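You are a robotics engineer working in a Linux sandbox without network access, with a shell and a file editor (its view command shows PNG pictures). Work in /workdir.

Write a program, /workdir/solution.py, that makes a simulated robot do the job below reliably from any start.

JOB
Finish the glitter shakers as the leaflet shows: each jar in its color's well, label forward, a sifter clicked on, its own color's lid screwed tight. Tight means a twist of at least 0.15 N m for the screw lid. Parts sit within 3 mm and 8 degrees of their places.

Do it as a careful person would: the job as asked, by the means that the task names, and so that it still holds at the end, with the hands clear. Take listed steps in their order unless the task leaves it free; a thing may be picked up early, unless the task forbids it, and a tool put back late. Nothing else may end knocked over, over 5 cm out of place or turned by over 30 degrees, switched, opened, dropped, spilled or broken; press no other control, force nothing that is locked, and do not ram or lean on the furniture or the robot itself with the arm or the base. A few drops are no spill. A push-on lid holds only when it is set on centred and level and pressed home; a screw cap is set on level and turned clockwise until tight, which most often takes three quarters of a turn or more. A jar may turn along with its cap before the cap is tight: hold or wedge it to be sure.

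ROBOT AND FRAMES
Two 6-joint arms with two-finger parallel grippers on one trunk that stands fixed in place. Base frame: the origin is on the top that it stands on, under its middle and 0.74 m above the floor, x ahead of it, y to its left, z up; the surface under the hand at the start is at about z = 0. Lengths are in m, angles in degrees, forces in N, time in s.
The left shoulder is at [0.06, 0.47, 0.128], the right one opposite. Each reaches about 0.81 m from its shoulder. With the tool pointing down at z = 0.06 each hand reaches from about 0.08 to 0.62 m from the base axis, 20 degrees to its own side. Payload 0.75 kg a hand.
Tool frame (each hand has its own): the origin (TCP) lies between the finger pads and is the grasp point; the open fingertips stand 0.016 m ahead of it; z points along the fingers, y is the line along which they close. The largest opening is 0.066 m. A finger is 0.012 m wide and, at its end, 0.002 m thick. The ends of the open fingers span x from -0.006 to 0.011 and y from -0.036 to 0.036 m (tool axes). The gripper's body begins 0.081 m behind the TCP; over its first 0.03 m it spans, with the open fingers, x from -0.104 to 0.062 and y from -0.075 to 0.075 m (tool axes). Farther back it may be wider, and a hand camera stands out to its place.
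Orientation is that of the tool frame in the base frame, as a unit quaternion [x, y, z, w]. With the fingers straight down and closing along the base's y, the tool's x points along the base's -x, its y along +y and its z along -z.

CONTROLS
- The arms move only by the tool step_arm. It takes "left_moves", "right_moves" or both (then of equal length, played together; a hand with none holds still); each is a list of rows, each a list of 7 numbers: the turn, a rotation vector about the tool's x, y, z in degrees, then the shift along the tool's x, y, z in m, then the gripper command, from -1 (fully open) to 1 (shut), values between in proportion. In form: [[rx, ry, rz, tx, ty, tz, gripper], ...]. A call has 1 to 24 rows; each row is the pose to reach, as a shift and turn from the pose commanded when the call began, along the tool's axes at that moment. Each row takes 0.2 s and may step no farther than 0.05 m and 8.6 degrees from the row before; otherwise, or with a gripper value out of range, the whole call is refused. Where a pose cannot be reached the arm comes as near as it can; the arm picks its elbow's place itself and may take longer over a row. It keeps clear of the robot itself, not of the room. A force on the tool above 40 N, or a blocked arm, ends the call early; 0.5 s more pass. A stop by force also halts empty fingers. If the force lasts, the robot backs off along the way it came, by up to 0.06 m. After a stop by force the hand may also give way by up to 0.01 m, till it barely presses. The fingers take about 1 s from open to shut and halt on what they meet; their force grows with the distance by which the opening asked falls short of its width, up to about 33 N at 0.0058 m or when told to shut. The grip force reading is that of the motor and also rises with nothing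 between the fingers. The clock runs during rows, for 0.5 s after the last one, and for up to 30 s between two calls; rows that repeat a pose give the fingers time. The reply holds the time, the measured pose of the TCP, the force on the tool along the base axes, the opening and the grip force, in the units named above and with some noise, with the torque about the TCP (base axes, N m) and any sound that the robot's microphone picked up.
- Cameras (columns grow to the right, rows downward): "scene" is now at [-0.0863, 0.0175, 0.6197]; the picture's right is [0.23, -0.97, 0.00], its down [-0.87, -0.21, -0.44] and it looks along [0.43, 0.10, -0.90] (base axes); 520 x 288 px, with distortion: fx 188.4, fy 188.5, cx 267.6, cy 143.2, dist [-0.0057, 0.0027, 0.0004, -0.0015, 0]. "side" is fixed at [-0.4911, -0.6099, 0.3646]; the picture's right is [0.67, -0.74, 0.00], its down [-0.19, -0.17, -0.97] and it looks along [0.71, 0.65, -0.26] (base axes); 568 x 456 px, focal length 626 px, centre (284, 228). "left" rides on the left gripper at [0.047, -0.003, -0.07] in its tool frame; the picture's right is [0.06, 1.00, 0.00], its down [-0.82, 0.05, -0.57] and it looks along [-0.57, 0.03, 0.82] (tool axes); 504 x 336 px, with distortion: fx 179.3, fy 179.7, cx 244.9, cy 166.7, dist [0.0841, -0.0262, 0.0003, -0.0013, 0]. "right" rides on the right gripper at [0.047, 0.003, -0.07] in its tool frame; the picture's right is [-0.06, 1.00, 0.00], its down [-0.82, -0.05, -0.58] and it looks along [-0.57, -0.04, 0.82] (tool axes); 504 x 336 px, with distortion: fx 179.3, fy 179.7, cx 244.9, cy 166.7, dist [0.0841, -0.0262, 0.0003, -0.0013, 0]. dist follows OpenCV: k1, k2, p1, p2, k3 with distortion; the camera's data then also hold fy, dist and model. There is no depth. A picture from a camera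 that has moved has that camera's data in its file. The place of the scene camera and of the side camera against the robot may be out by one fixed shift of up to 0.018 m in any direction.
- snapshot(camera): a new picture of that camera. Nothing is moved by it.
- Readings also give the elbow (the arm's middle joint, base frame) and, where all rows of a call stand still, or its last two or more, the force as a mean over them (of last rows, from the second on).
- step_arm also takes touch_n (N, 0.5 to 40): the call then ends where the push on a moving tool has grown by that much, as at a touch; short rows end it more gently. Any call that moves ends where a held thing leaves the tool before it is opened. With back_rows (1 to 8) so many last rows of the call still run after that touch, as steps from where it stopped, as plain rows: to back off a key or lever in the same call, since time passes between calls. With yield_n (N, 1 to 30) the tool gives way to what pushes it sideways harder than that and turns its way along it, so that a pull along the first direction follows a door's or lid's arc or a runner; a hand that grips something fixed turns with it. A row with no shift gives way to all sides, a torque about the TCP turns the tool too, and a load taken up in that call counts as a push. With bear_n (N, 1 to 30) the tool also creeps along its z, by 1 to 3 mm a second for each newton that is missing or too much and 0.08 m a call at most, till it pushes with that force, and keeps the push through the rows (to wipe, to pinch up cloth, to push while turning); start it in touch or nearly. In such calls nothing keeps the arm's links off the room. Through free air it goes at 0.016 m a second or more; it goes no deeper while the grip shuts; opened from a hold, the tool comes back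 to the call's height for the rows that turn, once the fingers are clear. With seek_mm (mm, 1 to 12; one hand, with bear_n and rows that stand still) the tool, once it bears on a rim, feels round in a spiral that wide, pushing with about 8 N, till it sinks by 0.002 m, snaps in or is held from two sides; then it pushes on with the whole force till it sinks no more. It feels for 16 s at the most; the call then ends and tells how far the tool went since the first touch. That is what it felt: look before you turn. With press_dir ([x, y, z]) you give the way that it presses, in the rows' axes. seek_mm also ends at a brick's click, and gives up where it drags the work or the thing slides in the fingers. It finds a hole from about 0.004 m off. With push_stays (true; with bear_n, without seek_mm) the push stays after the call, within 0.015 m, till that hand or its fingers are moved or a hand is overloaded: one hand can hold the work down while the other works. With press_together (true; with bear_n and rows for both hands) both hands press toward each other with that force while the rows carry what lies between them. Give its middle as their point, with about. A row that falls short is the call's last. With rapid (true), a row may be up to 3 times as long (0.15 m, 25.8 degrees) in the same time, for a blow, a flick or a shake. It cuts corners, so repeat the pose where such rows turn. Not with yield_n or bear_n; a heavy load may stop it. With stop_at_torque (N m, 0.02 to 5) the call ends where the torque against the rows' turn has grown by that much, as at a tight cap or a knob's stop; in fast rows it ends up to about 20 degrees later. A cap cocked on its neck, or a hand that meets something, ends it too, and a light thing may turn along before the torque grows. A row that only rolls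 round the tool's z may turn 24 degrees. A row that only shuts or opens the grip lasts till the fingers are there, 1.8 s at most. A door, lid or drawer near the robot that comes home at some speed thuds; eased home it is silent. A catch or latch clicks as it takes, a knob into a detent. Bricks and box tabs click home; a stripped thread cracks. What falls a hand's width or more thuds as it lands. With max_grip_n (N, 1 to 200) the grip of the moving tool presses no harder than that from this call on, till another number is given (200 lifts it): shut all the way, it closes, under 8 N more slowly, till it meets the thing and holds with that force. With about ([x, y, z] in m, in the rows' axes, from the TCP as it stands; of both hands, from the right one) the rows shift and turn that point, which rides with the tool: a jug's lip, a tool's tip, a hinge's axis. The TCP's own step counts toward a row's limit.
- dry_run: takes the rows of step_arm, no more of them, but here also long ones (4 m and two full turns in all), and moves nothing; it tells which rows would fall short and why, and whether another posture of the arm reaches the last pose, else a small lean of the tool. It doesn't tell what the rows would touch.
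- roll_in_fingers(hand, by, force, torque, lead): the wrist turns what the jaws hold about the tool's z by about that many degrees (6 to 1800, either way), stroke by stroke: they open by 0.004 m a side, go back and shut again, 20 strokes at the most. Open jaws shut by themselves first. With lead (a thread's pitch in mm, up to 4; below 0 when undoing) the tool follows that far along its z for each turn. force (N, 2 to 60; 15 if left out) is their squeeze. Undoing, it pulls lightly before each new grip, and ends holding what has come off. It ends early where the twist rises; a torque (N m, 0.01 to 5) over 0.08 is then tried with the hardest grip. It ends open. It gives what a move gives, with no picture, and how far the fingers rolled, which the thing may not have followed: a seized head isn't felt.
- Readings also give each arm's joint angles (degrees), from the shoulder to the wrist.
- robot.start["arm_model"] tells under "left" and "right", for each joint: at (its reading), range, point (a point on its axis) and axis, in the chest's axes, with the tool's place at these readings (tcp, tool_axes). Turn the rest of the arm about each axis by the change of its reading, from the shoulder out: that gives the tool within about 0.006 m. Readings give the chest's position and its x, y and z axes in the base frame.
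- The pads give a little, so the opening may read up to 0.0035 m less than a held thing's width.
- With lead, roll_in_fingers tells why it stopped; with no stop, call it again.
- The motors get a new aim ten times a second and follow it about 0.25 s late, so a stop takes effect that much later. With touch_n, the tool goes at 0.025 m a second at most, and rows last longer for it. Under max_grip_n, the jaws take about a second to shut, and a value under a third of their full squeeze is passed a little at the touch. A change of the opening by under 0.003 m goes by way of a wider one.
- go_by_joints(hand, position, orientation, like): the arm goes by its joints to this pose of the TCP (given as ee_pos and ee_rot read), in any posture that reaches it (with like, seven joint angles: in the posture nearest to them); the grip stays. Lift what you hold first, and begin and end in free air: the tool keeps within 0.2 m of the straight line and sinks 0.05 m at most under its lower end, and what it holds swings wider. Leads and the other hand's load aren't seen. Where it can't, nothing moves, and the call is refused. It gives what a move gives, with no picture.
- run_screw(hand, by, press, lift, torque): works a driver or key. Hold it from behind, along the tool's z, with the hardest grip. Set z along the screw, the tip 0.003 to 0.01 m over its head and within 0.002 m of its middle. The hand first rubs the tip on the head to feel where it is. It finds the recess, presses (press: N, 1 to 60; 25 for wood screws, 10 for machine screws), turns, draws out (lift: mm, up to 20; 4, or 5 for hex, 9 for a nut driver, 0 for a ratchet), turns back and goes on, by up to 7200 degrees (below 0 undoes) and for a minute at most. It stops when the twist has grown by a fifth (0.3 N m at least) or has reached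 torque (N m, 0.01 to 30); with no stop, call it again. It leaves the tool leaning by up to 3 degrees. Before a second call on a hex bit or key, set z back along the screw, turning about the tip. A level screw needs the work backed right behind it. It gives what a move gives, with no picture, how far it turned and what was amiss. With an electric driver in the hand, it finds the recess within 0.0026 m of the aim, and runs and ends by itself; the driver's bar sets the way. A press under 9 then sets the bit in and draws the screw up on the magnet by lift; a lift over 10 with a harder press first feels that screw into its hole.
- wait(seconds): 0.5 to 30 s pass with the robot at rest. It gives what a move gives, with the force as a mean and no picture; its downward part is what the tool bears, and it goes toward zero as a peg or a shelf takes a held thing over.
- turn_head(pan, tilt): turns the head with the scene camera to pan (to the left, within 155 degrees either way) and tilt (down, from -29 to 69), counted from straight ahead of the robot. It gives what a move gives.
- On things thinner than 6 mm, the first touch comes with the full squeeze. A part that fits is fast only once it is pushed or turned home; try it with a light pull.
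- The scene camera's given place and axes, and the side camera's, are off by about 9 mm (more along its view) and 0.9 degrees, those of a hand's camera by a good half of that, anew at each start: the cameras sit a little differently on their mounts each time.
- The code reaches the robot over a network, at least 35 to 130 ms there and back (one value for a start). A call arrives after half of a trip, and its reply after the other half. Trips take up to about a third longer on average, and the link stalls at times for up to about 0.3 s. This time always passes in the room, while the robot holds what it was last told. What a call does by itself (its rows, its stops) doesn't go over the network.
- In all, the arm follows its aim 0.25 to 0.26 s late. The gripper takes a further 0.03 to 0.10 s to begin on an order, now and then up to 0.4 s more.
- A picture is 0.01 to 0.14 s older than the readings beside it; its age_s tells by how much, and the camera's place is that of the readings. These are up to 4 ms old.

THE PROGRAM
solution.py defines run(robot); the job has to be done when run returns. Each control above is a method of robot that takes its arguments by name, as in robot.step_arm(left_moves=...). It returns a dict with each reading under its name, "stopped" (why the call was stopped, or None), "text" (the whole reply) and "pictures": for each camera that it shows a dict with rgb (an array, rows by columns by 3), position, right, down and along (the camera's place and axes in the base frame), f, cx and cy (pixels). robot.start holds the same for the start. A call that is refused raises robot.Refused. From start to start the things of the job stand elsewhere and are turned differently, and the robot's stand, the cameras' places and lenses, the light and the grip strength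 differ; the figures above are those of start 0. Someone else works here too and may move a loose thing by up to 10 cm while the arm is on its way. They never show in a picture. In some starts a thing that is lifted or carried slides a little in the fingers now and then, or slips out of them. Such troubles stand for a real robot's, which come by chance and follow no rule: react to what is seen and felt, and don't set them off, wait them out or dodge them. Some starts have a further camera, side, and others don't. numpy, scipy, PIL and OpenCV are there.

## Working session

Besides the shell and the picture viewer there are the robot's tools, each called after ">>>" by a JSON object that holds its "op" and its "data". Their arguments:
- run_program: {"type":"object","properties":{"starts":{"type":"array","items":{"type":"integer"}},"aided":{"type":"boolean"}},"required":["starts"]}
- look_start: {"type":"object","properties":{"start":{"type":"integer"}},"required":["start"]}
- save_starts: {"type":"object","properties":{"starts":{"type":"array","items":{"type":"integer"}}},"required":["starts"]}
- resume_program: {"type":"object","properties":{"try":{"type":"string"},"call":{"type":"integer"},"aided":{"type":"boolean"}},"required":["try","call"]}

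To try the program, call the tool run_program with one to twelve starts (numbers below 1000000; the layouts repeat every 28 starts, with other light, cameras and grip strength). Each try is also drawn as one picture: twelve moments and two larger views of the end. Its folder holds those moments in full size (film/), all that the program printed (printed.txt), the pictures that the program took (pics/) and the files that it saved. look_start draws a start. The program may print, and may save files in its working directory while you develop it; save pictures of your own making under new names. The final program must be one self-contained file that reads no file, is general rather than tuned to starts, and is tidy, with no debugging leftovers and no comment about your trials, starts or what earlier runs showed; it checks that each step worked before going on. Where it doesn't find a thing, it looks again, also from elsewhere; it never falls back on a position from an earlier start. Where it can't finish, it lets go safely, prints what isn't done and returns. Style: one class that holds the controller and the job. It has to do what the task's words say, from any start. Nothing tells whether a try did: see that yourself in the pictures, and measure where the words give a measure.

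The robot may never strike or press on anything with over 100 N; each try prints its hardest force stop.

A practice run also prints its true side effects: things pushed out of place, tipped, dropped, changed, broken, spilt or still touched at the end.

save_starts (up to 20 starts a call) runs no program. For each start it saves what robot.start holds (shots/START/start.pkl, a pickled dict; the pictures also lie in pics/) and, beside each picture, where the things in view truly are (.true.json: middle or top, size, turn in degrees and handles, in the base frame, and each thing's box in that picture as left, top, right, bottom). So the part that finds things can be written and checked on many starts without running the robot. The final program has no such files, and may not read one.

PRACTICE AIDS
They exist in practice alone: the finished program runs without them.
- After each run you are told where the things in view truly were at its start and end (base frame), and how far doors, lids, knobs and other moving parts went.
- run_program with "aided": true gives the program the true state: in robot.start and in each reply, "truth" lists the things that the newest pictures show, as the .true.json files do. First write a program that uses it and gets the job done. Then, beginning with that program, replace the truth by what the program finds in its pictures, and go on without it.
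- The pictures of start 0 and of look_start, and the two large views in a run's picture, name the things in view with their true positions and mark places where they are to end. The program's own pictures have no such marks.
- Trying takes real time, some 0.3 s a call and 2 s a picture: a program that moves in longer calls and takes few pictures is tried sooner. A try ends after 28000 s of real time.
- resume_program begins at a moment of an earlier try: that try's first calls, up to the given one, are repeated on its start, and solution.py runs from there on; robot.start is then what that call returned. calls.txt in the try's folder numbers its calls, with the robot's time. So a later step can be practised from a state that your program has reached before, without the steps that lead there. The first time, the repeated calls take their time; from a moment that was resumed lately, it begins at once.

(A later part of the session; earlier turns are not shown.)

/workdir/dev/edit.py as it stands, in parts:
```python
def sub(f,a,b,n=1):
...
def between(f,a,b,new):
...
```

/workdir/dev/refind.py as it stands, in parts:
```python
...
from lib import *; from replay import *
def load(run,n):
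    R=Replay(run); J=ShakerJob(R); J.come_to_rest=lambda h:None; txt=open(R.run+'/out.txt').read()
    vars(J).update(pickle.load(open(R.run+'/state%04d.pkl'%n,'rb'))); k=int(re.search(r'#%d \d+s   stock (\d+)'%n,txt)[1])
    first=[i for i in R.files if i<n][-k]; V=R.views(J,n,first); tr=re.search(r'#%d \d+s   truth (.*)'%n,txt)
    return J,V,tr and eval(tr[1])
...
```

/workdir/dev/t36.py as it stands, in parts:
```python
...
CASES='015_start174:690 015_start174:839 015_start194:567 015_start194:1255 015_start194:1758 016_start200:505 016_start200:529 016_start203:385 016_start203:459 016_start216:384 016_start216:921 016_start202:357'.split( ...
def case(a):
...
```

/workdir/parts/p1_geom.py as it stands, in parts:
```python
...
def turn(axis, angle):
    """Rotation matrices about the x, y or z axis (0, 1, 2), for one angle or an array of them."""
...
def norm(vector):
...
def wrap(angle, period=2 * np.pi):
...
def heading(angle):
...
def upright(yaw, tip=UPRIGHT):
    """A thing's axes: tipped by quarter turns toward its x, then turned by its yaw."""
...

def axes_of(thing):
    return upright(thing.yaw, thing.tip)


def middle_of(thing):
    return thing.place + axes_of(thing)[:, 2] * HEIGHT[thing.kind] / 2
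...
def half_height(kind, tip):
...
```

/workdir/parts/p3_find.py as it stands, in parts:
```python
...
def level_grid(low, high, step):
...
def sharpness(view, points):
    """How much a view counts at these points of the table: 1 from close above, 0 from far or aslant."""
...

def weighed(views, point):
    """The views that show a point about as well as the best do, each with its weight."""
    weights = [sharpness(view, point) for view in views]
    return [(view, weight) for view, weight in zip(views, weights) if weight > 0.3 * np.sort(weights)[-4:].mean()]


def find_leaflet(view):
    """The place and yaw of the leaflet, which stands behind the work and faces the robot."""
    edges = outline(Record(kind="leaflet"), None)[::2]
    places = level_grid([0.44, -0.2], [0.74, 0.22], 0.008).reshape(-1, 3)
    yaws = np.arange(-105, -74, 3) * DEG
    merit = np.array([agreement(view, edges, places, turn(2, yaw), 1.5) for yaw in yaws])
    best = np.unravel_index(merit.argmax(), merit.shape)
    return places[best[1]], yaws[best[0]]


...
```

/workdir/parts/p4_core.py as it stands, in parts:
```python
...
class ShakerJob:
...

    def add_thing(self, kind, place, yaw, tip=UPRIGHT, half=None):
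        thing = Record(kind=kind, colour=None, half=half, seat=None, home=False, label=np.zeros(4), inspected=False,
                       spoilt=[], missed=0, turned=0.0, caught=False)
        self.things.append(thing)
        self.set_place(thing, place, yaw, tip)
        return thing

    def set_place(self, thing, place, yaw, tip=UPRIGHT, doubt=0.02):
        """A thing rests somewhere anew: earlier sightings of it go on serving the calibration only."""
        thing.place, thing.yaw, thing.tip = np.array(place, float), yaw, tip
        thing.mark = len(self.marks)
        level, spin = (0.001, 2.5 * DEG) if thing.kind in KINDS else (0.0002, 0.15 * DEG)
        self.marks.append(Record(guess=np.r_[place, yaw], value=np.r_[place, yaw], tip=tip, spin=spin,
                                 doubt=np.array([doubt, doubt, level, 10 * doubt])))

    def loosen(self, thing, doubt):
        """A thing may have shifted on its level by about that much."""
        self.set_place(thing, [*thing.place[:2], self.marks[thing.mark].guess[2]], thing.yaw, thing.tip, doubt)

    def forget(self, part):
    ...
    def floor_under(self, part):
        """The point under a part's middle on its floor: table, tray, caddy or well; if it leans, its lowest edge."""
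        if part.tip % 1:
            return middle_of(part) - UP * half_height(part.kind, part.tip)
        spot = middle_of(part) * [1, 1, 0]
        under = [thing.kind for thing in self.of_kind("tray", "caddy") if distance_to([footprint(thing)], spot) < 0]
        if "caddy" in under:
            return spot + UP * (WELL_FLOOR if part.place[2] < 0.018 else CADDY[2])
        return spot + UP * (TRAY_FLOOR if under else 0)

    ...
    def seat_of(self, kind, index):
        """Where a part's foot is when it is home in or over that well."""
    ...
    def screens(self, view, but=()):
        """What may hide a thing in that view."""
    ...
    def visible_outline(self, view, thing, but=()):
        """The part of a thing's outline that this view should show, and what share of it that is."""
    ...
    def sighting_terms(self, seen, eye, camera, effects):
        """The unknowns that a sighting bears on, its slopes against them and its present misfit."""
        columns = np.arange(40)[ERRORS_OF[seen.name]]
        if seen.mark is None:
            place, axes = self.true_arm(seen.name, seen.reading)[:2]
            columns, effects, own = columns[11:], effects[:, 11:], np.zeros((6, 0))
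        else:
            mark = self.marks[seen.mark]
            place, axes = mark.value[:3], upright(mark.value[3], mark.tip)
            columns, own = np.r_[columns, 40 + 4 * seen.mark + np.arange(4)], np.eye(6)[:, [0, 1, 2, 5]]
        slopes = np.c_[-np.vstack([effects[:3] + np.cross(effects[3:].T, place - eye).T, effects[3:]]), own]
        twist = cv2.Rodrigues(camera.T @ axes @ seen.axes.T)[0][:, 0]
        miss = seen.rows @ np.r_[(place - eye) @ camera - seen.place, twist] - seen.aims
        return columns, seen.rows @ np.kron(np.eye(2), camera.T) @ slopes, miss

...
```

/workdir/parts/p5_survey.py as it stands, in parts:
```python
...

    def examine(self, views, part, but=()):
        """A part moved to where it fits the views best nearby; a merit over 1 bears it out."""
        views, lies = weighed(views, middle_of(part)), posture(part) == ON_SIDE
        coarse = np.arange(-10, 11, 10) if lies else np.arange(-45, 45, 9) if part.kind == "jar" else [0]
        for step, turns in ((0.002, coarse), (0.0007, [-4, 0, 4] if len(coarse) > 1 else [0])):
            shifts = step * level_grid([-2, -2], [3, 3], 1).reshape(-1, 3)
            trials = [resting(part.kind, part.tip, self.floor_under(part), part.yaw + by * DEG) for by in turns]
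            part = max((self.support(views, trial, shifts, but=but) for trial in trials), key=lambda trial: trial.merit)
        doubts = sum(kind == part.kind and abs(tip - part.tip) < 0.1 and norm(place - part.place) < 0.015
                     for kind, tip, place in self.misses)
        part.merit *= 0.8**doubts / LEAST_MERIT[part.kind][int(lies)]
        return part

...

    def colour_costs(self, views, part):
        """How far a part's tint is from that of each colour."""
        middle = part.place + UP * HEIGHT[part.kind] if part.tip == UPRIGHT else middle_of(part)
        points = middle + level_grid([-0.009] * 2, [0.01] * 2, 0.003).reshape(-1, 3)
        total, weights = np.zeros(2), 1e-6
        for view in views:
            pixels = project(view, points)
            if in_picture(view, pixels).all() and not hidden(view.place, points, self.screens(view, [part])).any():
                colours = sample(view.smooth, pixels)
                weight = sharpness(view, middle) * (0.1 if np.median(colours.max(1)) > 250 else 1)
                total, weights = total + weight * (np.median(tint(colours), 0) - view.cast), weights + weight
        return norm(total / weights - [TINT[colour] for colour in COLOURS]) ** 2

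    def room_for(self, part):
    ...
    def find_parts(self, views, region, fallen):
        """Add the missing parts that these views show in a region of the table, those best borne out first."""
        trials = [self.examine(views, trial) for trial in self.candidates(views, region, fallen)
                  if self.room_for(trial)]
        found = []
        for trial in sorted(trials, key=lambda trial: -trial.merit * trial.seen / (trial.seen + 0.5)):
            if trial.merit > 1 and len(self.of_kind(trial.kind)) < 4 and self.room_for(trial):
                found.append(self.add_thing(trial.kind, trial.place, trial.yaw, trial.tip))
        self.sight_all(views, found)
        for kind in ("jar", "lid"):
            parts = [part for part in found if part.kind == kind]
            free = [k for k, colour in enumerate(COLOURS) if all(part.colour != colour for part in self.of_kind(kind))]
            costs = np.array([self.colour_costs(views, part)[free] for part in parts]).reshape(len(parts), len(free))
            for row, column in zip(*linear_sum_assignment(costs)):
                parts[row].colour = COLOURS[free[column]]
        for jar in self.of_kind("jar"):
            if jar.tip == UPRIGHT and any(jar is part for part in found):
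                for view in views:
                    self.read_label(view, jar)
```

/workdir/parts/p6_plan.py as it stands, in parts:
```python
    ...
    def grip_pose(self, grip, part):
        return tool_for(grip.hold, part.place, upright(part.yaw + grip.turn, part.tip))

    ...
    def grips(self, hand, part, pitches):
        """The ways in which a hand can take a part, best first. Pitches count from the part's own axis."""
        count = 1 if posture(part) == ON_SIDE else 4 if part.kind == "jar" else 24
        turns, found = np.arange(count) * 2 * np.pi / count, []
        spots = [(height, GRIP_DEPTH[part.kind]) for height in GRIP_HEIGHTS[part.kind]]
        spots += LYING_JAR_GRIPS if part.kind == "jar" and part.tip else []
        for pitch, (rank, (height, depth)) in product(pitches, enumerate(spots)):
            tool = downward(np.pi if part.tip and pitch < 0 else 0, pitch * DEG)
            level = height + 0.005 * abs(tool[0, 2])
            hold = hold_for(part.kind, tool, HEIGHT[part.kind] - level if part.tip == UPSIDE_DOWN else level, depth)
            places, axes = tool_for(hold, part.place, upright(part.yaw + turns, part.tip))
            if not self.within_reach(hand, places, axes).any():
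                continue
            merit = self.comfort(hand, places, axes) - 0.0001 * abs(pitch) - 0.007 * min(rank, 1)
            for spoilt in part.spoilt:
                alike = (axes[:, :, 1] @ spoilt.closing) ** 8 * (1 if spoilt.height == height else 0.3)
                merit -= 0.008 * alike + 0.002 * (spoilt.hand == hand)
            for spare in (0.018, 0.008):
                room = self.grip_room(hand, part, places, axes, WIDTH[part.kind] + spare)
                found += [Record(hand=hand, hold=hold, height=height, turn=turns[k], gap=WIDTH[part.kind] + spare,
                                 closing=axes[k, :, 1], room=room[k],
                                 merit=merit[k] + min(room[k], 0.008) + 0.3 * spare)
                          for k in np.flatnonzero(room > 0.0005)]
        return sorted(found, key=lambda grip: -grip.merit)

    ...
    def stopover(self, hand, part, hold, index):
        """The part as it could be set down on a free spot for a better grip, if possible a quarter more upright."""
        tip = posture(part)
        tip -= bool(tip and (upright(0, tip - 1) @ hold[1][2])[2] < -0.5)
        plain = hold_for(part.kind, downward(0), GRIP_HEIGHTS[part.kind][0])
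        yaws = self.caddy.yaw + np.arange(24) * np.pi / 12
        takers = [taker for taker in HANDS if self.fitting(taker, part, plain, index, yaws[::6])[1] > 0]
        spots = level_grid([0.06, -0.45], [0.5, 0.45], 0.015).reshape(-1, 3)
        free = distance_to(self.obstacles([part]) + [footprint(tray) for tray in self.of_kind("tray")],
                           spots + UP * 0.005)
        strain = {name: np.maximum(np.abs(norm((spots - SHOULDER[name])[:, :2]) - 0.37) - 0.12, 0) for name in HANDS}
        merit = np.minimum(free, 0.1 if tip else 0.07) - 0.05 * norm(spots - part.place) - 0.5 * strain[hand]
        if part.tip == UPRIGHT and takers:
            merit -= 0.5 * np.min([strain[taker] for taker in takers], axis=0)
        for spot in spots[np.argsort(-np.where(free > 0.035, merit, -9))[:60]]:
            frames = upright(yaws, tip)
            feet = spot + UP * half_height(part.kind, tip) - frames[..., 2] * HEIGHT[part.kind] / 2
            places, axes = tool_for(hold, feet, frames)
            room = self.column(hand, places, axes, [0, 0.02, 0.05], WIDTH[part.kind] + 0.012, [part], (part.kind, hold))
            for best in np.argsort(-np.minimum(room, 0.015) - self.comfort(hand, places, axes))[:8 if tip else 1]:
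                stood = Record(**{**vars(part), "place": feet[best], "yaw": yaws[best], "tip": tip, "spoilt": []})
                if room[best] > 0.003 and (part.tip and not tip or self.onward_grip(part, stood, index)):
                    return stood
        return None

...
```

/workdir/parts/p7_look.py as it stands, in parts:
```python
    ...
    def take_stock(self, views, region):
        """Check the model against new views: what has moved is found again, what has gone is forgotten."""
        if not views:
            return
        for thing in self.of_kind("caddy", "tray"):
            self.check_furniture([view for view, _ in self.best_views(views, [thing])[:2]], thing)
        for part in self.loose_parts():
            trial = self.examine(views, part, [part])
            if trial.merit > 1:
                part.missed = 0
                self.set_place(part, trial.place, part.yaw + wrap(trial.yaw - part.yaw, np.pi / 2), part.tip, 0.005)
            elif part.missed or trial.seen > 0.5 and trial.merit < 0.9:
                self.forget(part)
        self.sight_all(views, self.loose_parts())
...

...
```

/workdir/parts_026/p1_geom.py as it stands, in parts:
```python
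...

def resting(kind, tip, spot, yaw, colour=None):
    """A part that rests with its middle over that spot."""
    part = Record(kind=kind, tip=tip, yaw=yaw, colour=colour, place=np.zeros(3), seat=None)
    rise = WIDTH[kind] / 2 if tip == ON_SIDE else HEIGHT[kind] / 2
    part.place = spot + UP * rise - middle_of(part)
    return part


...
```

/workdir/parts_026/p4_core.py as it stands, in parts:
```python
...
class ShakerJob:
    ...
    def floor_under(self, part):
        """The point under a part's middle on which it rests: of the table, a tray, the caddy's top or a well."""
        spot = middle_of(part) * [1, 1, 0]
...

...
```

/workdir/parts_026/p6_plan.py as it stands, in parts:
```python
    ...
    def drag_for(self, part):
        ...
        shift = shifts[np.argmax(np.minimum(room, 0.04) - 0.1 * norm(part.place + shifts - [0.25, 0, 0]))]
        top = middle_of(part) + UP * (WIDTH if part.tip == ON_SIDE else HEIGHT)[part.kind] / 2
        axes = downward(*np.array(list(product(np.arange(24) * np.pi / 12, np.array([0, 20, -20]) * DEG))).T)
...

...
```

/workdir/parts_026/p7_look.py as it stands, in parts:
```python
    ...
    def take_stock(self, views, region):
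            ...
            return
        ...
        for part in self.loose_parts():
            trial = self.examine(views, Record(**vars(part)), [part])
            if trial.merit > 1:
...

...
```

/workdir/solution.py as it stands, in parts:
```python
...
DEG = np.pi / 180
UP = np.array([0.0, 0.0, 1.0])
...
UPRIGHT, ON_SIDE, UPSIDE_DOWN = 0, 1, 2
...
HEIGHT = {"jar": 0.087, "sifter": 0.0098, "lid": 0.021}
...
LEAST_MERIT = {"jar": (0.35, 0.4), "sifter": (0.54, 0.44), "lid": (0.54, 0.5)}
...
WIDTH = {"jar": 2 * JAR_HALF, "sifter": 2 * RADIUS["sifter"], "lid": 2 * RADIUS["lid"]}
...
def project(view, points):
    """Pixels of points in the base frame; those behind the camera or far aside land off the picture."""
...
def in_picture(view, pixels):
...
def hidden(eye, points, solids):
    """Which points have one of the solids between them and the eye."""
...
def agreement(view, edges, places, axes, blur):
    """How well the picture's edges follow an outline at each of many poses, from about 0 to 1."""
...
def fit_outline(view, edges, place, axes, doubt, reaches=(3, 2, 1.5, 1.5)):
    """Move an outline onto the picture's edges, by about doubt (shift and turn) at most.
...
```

View /workdir/tmp/f.png

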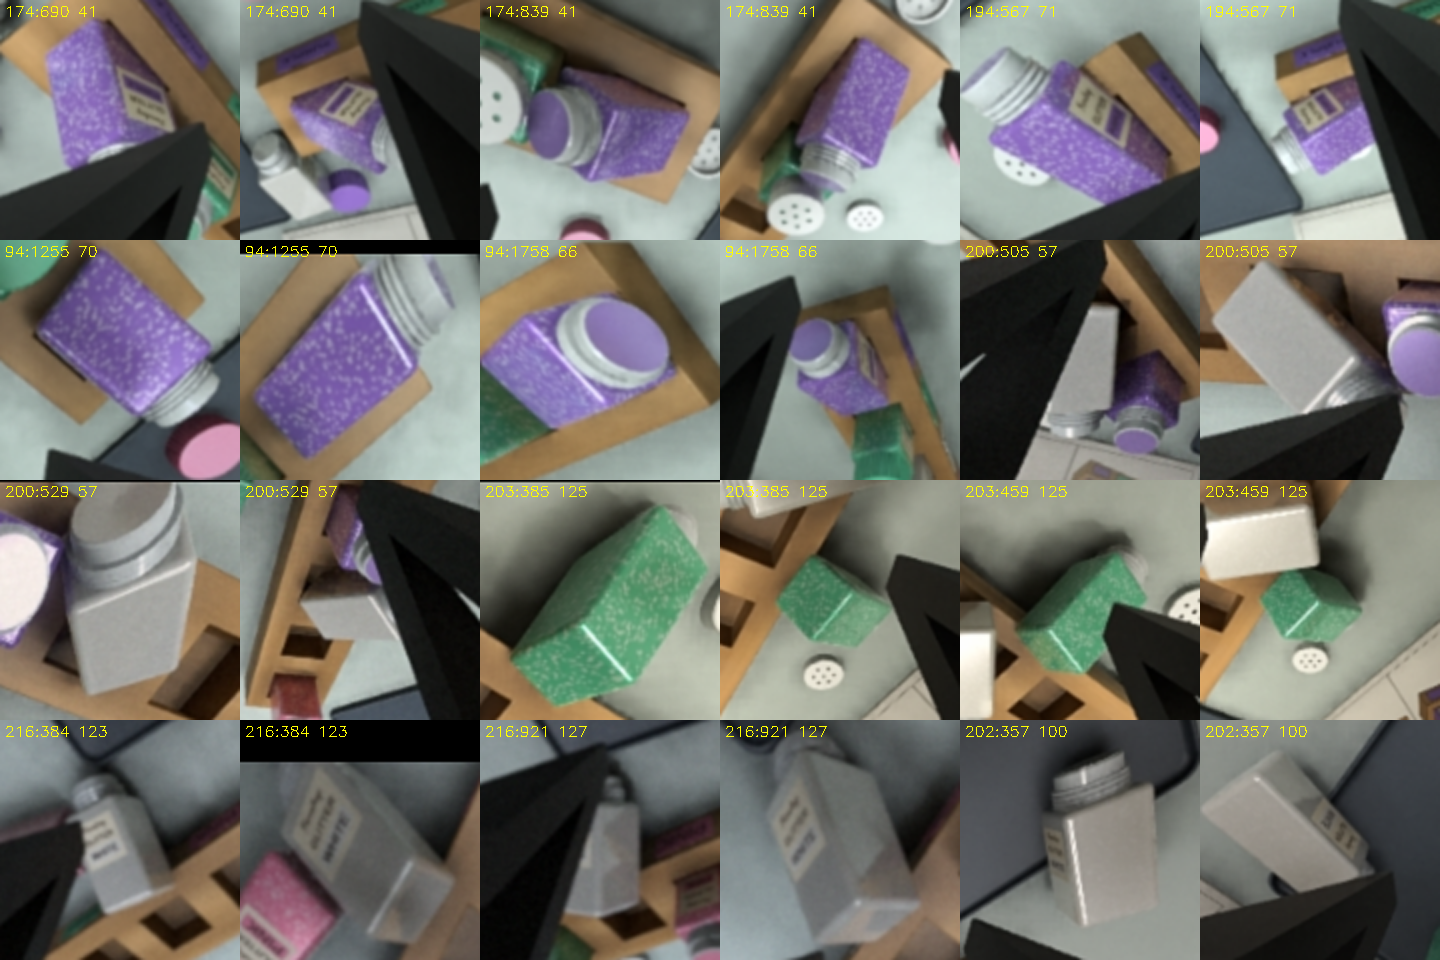

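```bash
cd /workdir; export OMP_NUM_THREADS=1; cp parts_026/*.py parts/; python3 - <<'E'
exec(open('dev/edit.py').read())
sub('p1_geom.py','''def axes_of(thing):
    return upright(thing.yaw, thing.tip)
''','''def axes_of(thing):
    """A thing's axes. A fallen jar that is propped on something leans off those that it would have lying."""
    axes = upright(thing.yaw, thing.tip)
    return axes if thing.lean is None else axes @ thing.lean
''')
sub('p1_geom.py','''def resting(kind, tip, spot, yaw, colour=None):
    """A part that rests with its middle over that spot."""
    part = Record(kind=kind, tip=tip, yaw=yaw, colour=colour, place=np.zeros(3), seat=None)
    rise = WIDTH[kind] / 2 if tip == ON_SIDE else HEIGHT[kind] / 2
    part.place = spot + UP * rise - middle_of(part)
''','''def half_height(part):
    return np.abs(axes_of(part)[2]) @ [WIDTH[part.kind], WIDTH[part.kind], HEIGHT[part.kind]] / 2


def resting(kind, tip, spot, yaw, lean=None):
    """A part that rests with its middle over that spot."""
    part = Record(kind=kind, tip=tip, yaw=yaw, lean=lean, colour=None, place=np.zeros(3), seat=None)
    part.place = spot + UP * half_height(part) - middle_of(part)
''')
sub('p4_core.py','''    def add_thing(self, kind, place, yaw, tip=UPRIGHT, half=None):''','''    def add_thing(self, kind, place, yaw, tip=UPRIGHT, lean=None, half=None):''')
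sub('p4_core.py','''        self.set_place(thing, place, yaw, tip)
''','''        self.set_place(thing, place, yaw, tip, lean=lean)
''')
sub('p4_core.py','tip=UPRIGHT, doubt=0.02):','tip=UPRIGHT, doubt=0.02, lean=None):')
sub('p4_core.py','thing.place, thing.yaw, thing.tip = np.array(place, float), yaw, tip','thing.place, thing.yaw, thing.tip, thing.lean = np.array(place, float), yaw, tip, lean')
sub('p4_core.py','''value=np.r_[place, yaw], tip=tip, spin=spin,
                                 doubt=''','''value=np.r_[place, yaw], frame=turn(2, -yaw) @ axes_of(thing),
                                 spin=spin, doubt=''')
sub('p4_core.py','''        self.set_place(thing, [*thing.place[:2], self.marks[thing.mark].guess[2]], thing.yaw, thing.tip, doubt)
''','''        place = [*thing.place[:2], self.marks[thing.mark].guess[2]]
        self.set_place(thing, place, thing.yaw, thing.tip, doubt, thing.lean)
''')
sub('p4_core.py','upright(mark.value[3], mark.tip)','turn(2, mark.value[3]) @ mark.frame')
sub('p4_core.py','''        spot = middle_of(part) * [1, 1, 0]
''','''        if part.lean is not None:
            return middle_of(part) - UP * half_height(part)
        spot = middle_of(part) * [1, 1, 0]
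''')
sub('p4_core.py','''"""The point under a part's middle on which it rests: of the table, a tray, the caddy's top or a well."""''',
'''"""The point under a part's middle on its floor: table, tray, caddy or well; if it leans, its lowest corner."""''')
between('p5_survey.py','    def examine(self','    def colour_costs(self','''    def match(self, views, part, shifts, blur=0, but=()):
        """Move a part by that shift with which it fits the weighed views best; note how well it fits and is seen."""
        total, weights = np.zeros(len(shifts)), 0
        for view, weight in views:
            edges, share = self.visible_outline(view, part, but)
            if share > 0.35:
                total += weight * share * agreement(view, edges, part.place + shifts, axes_of(part), blur)
                weights += weight * share
        part.place, part.merit, part.seen = part.place + shifts[total.argmax()], total.max() / (weights + 0.15), weights
        return part

    def examine(self, views, part, but=()):
        """A part as it fits the views best nearby; a merit over 1 bears it out."""
        views = weighed(views, middle_of(part))
        coarse = np.arange(-10, 11, 10) if part.tip == ON_SIDE else np.arange(-45, 45, 9) if part.kind == "jar" else [0]
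        for step, turns in ((0.002, coarse), (0.0007, [-4, 0, 4] if len(coarse) > 1 else [0])):
            shifts, floor = step * level_grid([-2, -2], [3, 3], 1).reshape(-1, 3), self.floor_under(part)
            trials = [resting(part.kind, part.tip, floor, part.yaw + by * DEG, part.lean) for by in turns]
            part = max((self.match(views, trial, shifts, but=but) for trial in trials), key=lambda trial: trial.merit)
        doubts = sum(kind == part.kind and tip == part.tip and norm(place - part.place) < 0.015
                     for kind, tip, place in self.misses)
        part.merit = part.merit / LEAST_MERIT[part.kind][part.tip % 2] * 0.8**doubts
        return part

    def leaning_jar(self, views, spot):
        """The jar that fits the views best near a spot, if it may lean any way and at any height."""
        best = sorted(weighed(views, spot), key=lambda pair: -pair[1] * self.shows(pair[0], spot))[:5]
        shifts = np.array(list(product(*[np.arange(-30, 31, 6)] * 2, (-4, 8, 20, 32)))) / 1000
        leans = [turn(1, dip * DEG) @ turn(2, roll * DEG) for dip, roll in product((-60, -40, -20, 15, 35), (0, 45))]
        jars = [self.match(best, resting("jar", ON_SIDE, spot * [1, 1, 0], yaw, lean), shifts, 2)
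                for lean, yaw in product(leans, np.arange(0, 360, 20) * DEG)]
        for kept, reaches in ((60, (7, 5)), (30, (5, 3)), (12, (3, 2)), (4, (2, 1.5))):
            jars = sorted(filter(self.room_for, jars), key=assurance)[-kept:] or jars[-1:]
            for jar in jars:
                for view, _ in best:
                    edges, share = self.visible_outline(view, jar)
                    if share > 0.35:
                        fit = fit_outline(view, edges, jar.place, axes_of(jar), [0.001] * 3 + [2 * DEG] * 3, reaches)
                        jar.place, jar.lean = fit.place, upright(jar.yaw, ON_SIDE).T @ fit.axes
                self.match(best, jar, np.zeros((1, 3)))
        jar = max(jars, key=assurance)
        quarters = turn(2, np.arange(4) * np.pi / 2)
        jar.lean = jar.lean @ quarters[np.argmin((axes_of(jar) @ quarters)[:, 2, 0])]
        return self.examine(views, jar)

    def shows(self, view, point):
        return in_picture(view, project(view, point)) and not hidden(view.place, point[None], self.screens(view))[0]

''')
sub('p3_find.py','''def find_leaflet(view):''','''def weighed(views, point):
    """The views that show a point about as well as the best do, each with its weight."""
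    weights = [sharpness(view, point) for view in views]
    return [(view, weight) for view, weight in zip(views, weights) if weight > 0.3 * np.sort(weights)[-4:].mean()]


def assurance(part):
    """A part's merit, lessened where little of it was seen."""
    return part.merit * part.seen / (part.seen + 0.5)


def find_leaflet(view):''')
sub('p5_survey.py','key=lambda trial: -trial.merit * trial.seen / (trial.seen + 0.5))','key=assurance, reverse=True)')
sub('p5_survey.py','self.add_thing(trial.kind, trial.place, trial.yaw, trial.tip)','self.add_thing(trial.kind, trial.place, trial.yaw, trial.tip, trial.lean)')
sub('p6_plan.py','part.place, upright(part.yaw + grip.turn, part.tip))','part.place, turn(2, grip.turn) @ axes_of(part))')
sub('p6_plan.py','part.place, upright(part.yaw + turns, part.tip))','part.place, turn(2, turns) @ axes_of(part))')
sub('p6_plan.py','''"yaw": yaws[best], "tip": tip, "spoilt": []})''','''"yaw": yaws[best], "tip": tip, "lean": None,
                                  "spoilt": []})''')
sub('p6_plan.py','top = middle_of(part) + UP * (WIDTH if part.tip == ON_SIDE else HEIGHT)[part.kind] / 2','top = middle_of(part) + UP * half_height(part)')
sub('p7_look.py','trial = self.examine(views, Record(**vars(part)), [part])','trial = self.examine(views, part, [part])')
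sub('p7_look.py','''                self.set_place(part, trial.place, part.yaw + wrap(trial.yaw - part.yaw, np.pi / 2), part.tip, 0.005)
''','''                yaw = part.yaw + wrap(trial.yaw - part.yaw, np.pi / 2)
                self.set_place(part, trial.place, yaw, part.tip, 0.005, part.lean)
''')
E
python3 dev/build.py; cp tmp/solution_026.py solution.py; cd dev; python3 - <<'E'
s=open('refind.py').read()
if 'def upgrade' not in s:
    s=s.replace("def load(run,n):","def upgrade(J):\n    for t in J.things: vars(t).setdefault('lean',None)\n    for m in J.marks:\n        if not hasattr(m,'frame'): m.frame=upright(0,m.tip)\n    for a in J.arms.values():\n        if a.load: vars(a.load).setdefault('lean',None)\ndef load(run,n):").replace("%n,'rb'))); k=","%n,'rb'))); upgrade(J); k=")
    open('refind.py','w').write(s)
E
cat > t37.py <<'E'
from t36 import *
for a in CASES[int(sys.argv[1])::2]:
    J,V,t=case(a); c=np.array(t[1]); rng=np.random.default_rng(len(a)+int(a[-1]))
    wells=[J.seat_of('jar',i)+UP*.04 for i in range(4)]; s=min(wells,key=lambda w:norm(w-c))
    if norm((s-c)[:2])>.035: s=(c+heading(rng.uniform(0,7))*.02)*[1,1,0]+UP*.05
    t1=time.process_time(); l=J.leaning_jar(V,s); A=axes_of(l)
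    print(a,len(V),t[2],'-> tilt %.0f roll %.0f'%(np.arccos(A[2,2])/DEG,np.arctan2(A[2,1],-A[2,0])/DEG),'err',((middle_of(l)-c)*1e3).round(),'%.2f/%.1f'%(l.merit,l.seen),J.room_for(l),'%.0fs'%(time.process_time()-t1),flush=True)
E
(timeout 250 python3 t37.py 0 > ../tmp/o1 2>&1 & timeout 250 python3 t37.py 1 > ../tmp/o2 2>&1; wait); cat ../tmp/o1 ../tmp/o2 | sort
```

```text
015_start174:690 37 41 -> tilt 59 roll -7 err [-3.  1. -7.] 1.25/1.2 True 14s
015_start174:839 4 41 -> tilt 42 roll 1 err [-1. -4. -0.] 1.74/3.1 True 10s
015_start194:1255 4 70 -> tilt 71 roll 0 err [4. 3. 0.] 1.76/3.3 True 10s
015_start194:1758 37 66 -> tilt 66 roll 1 err [2. 0. 5.] 1.44/3.9 True 14s
015_start194:567 37 71 -> tilt 72 roll 1 err [ 5.  3. -0.] 1.77/4.2 True 12s
016_start200:505 37 57 -> tilt 124 roll 38 err [-16. -19. -23.] 1.24/1.1 True 10s
016_start200:529 4 57 -> tilt 49 roll 36 err [-24.  -8. -19.] 1.16/1.3 True 13s
016_start202:357 37 100 -> tilt 100 roll -4 err [ 6. -6.  0.] 1.52/4.5 True 18s
016_start203:385 36 125 -> tilt 125 roll -13 err [ 1. -3.  2.] 1.63/4.7 True 16s
016_start203:459 3 125 -> tilt 125 roll -9 err [ 0. -4.  1.] 1.51/2.2 True 12s
016_start216:384 37 123 -> tilt 123 roll -6 err [-2.  0.  1.] 1.81/4.2 True 17s
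016_start216:921 37 127 -> tilt 128 roll -31 err [-2.  1.  0.] 1.89/3.2 True 17s
```

```bash
cd /workdir; md5sum solution.py tmp/solution_026.py; wc -l solution.py parts/*; ls; ls dev
```

```text
e8176f88c4699d1f1e8113334f3a9fee  solution.py
e8176f88c4699d1f1e8113334f3a9fee  tmp/solution_026.py
  2193 solution.py
   104 parts/p0_head.py
   252 parts/p1_geom.py
   265 parts/p2_vision.py
   134 parts/p3_find.py
   410 parts/p4_core.py
   232 parts/p5_survey.py
   262 parts/p6_plan.py
   139 parts/p7_look.py
   289 parts/p8_steps.py
   153 parts/p9_job.py
  4433 total
dev
parts
parts_011
parts_015
parts_016
parts_017
parts_022
parts_024
parts_025
parts_026
pics
runs
shots
solution.py
start0
tmp
aid.py
aims.py
ana.py
ba.py
ba2.py
ba3.py
base.py
build.py
calview.py
cover.py
crops.py
drops.py
edit.py
exp1.py
exp2.py
exp3.py
exp4.py
exp6.py
full.py
hang.py
held.py
hollow.py
kin.py
labels.py
lib.py
mc.py
mont.py
offsurvey.py
pics.py
plantest.py
plot.py
pp.py
pry.py
pull.py
randlay.py
rec.py
refind.py
replay.py
seq.py
slides.py
stuck.py
t1.py
t10.py
t11.py
t12.py
t13.py
t14.py
t15.py
t16.py
t17.py
t2.py
t20.py
t21.py
t22.py
t23.py
t24.py
t25.py
t26.py
t27.py
t28.py
t29.py
t3.py
t30.py
t31.py
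t32.py
t33.py
t34.py
t35.py
t36.py
t37.py
t4.py
t5.py
t6.py
t7.py
t8.py
t9.py
tl.py
torque.py
trace.py
truepose.py
vis.py
```

```bash
cd /workdir; diff -r parts_026 parts
```

```text
diff -r parts_026/p1_geom.py parts/p1_geom.py
194c194,196
<     return upright(thing.yaw, thing.tip)
---
>     """A thing's axes. A fallen jar that is propped on something leans off those that it would have lying."""
>     axes = upright(thing.yaw, thing.tip)
>     return axes if thing.lean is None else axes @ thing.lean
201c203,207
< def resting(kind, tip, spot, yaw, colour=None):
---
> def half_height(part):
>     return np.abs(axes_of(part)[2]) @ [WIDTH[part.kind], WIDTH[part.kind], HEIGHT[part.kind]] / 2
> 
> 
> def resting(kind, tip, spot, yaw, lean=None):
203,205c209,210
<     part = Record(kind=kind, tip=tip, yaw=yaw, colour=colour, place=np.zeros(3), seat=None)
<     rise = WIDTH[kind] / 2 if tip == ON_SIDE else HEIGHT[kind] / 2
<     part.place = spot + UP * rise - middle_of(part)
---
>     part = Record(kind=kind, tip=tip, yaw=yaw, lean=lean, colour=None, place=np.zeros(3), seat=None)
>     part.place = spot + UP * half_height(part) - middle_of(part)
diff -r parts_026/p3_find.py parts/p3_find.py
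85a86,96
> def weighed(views, point):
>     """The views that show a point about as well as the best do, each with its weight."""
>     weights = [sharpness(view, point) for view in views]
>     return [(view, weight) for view, weight in zip(views, weights) if weight > 0.3 * np.sort(weights)[-4:].mean()]
> 
> 
> def assurance(part):
>     """A part's merit, lessened where little of it was seen."""
>     return part.merit * part.seen / (part.seen + 0.5)
> 
> 
diff -r parts_026/p4_core.py parts/p4_core.py
102c102
<     def add_thing(self, kind, place, yaw, tip=UPRIGHT, half=None):
---
>     def add_thing(self, kind, place, yaw, tip=UPRIGHT, lean=None, half=None):
106c106
<         self.set_place(thing, place, yaw, tip)
---
>         self.set_place(thing, place, yaw, tip, lean=lean)
109c109
<     def set_place(self, thing, place, yaw, tip=UPRIGHT, doubt=0.02):
---
>     def set_place(self, thing, place, yaw, tip=UPRIGHT, doubt=0.02, lean=None):
111c111
<         thing.place, thing.yaw, thing.tip = np.array(place, float), yaw, tip
---
>         thing.place, thing.yaw, thing.tip, thing.lean = np.array(place, float), yaw, tip, lean
114,115c114,115
<         self.marks.append(Record(guess=np.r_[place, yaw], value=np.r_[place, yaw], tip=tip, spin=spin,
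<                                  doubt=np.array([doubt, doubt, level, 10 * doubt])))
---
>         self.marks.append(Record(guess=np.r_[place, yaw], value=np.r_[place, yaw], frame=turn(2, -yaw) @ axes_of(thing),
>                                  spin=spin, doubt=np.array([doubt, doubt, level, 10 * doubt])))
119c119,120
<         self.set_place(thing, [*thing.place[:2], self.marks[thing.mark].guess[2]], thing.yaw, thing.tip, doubt)
---
>         place = [*thing.place[:2], self.marks[thing.mark].guess[2]]
>         self.set_place(thing, place, thing.yaw, thing.tip, doubt, thing.lean)
138c139,141
<         """The point under a part's middle on which it rests: of the table, a tray, the caddy's top or a well."""
---
>         """The point under a part's middle on its floor: table, tray, caddy or well; if it leans, its lowest corner."""
>         if part.lean is not None:
>             return middle_of(part) - UP * half_height(part)
261c264
<             place, axes = mark.value[:3], upright(mark.value[3], mark.tip)
---
>             place, axes = mark.value[:3], turn(2, mark.value[3]) @ mark.frame
diff -r parts_026/p5_survey.py parts/p5_survey.py
132a133,143
>     def match(self, views, part, shifts, blur=0, but=()):
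>         """Move a part by that shift with which it fits the weighed views best; note how well it fits and is seen."""
>         total, weights = np.zeros(len(shifts)), 0
>         for view, weight in views:
>             edges, share = self.visible_outline(view, part, but)
>             if share > 0.35:
>                 total += weight * share * agreement(view, edges, part.place + shifts, axes_of(part), blur)
>                 weights += weight * share
>         part.place, part.merit, part.seen = part.place + shifts[total.argmax()], total.max() / (weights + 0.15), weights
>         return part
> 
134,136c145,146
<         """Move a part to where it fits the views best nearby, and note how well it fits and is seen."""
<         weights = [sharpness(view, middle_of(part)) for view in views]
<         views = [(view, weight) for view, weight in zip(views, weights) if weight > 0.3 * np.sort(weights)[-4:].mean()]
---
>         """A part as it fits the views best nearby; a merit over 1 bears it out."""
>         views = weighed(views, middle_of(part))
139,149c149,151
<             shifts, fits = step * level_grid([-2, -2], [3, 3], 1).reshape(-1, 3), []
<             for yaw in part.yaw + np.array(turns) * DEG:
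<                 trial = resting(part.kind, part.tip, self.floor_under(part), yaw)
<                 total, weights = np.zeros(len(shifts)), 0
<                 for view, weight in views:
<                     edges, share = self.visible_outline(view, trial, but)
<                     if share > 0.35:
<                         total += weight * share * agreement(view, edges, trial.place + shifts, axes_of(trial), 0)
<                         weights += weight * share
<                 fits.append((total.max() / (weights + 0.15), weights, trial.place + shifts[total.argmax()], yaw))
<             merit, part.seen, part.place, part.yaw = max(fits, key=lambda fit: fit[0])
---
>             shifts, floor = step * level_grid([-2, -2], [3, 3], 1).reshape(-1, 3), self.floor_under(part)
>             trials = [resting(part.kind, part.tip, floor, part.yaw + by * DEG, part.lean) for by in turns]
>             part = max((self.match(views, trial, shifts, but=but) for trial in trials), key=lambda trial: trial.merit)
152c154
<         part.merit = merit / LEAST_MERIT[part.kind][part.tip % 2] * 0.8**doubts
---
>         part.merit = part.merit / LEAST_MERIT[part.kind][part.tip % 2] * 0.8**doubts
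154a157,180
>     def leaning_jar(self, views, spot):
>         """The jar that fits the views best near a spot, if it may lean any way and at any height."""
>         best = sorted(weighed(views, spot), key=lambda pair: -pair[1] * self.shows(pair[0], spot))[:5]
>         shifts = np.array(list(product(*[np.arange(-30, 31, 6)] * 2, (-4, 8, 20, 32)))) / 1000
>         leans = [turn(1, dip * DEG) @ turn(2, roll * DEG) for dip, roll in product((-60, -40, -20, 15, 35), (0, 45))]
>         jars = [self.match(best, resting("jar", ON_SIDE, spot * [1, 1, 0], yaw, lean), shifts, 2)
>                 for lean, yaw in product(leans, np.arange(0, 360, 20) * DEG)]
>         for kept, reaches in ((60, (7, 5)), (30, (5, 3)), (12, (3, 2)), (4, (2, 1.5))):
>             jars = sorted(filter(self.room_for, jars), key=assurance)[-kept:] or jars[-1:]
>             for jar in jars:
>                 for view, _ in best:
>                     edges, share = self.visible_outline(view, jar)
>                     if share > 0.35:
>                         fit = fit_outline(view, edges, jar.place, axes_of(jar), [0.001] * 3 + [2 * DEG] * 3, reaches)
>                         jar.place, jar.lean = fit.place, upright(jar.yaw, ON_SIDE).T @ fit.axes
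>                 self.match(best, jar, np.zeros((1, 3)))
>         jar = max(jars, key=assurance)
>         quarters = turn(2, np.arange(4) * np.pi / 2)
>         jar.lean = jar.lean @ quarters[np.argmin((axes_of(jar) @ quarters)[:, 2, 0])]
>         return self.examine(views, jar)
> 
>     def shows(self, view, point):
>         return in_picture(view, project(view, point)) and not hidden(view.place, point[None], self.screens(view))[0]
> 
193c219
<         for trial in sorted(trials, key=lambda trial: -trial.merit * trial.seen / (trial.seen + 0.5)):
---
>         for trial in sorted(trials, key=assurance, reverse=True):
195c221
<                 found.append(self.add_thing(trial.kind, trial.place, trial.yaw, trial.tip))
---
>                 found.append(self.add_thing(trial.kind, trial.place, trial.yaw, trial.tip, trial.lean))
diff -r parts_026/p6_plan.py parts/p6_plan.py
101c101
<         return tool_for(grip.hold, part.place, upright(part.yaw + grip.turn, part.tip))
---
>         return tool_for(grip.hold, part.place, turn(2, grip.turn) @ axes_of(part))
118c118
<             places, axes = tool_for(hold, part.place, upright(part.yaw + turns, part.tip))
---
>             places, axes = tool_for(hold, part.place, turn(2, turns) @ axes_of(part))
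184c184,185
<                 stood = Record(**{**vars(part), "place": feet[best], "yaw": yaws[best], "tip": tip, "spoilt": []})
---
>                 stood = Record(**{**vars(part), "place": feet[best], "yaw": yaws[best], "tip": tip, "lean": None,
>                                   "spoilt": []})
206c207
<         top = middle_of(part) + UP * (WIDTH if part.tip == ON_SIDE else HEIGHT)[part.kind] / 2
---
>         top = middle_of(part) + UP * half_height(part)
diff -r parts_026/p7_look.py parts/p7_look.py
121c121
<             trial = self.examine(views, Record(**vars(part)), [part])
---
>             trial = self.examine(views, part, [part])
124c124,125
<                 self.set_place(part, trial.place, part.yaw + wrap(trial.yaw - part.yaw, np.pi / 2), part.tip, 0.005)
---
>                 yaw = part.yaw + wrap(trial.yaw - part.yaw, np.pi / 2)
>                 self.set_place(part, trial.place, yaw, part.tip, 0.005, part.lean)
```

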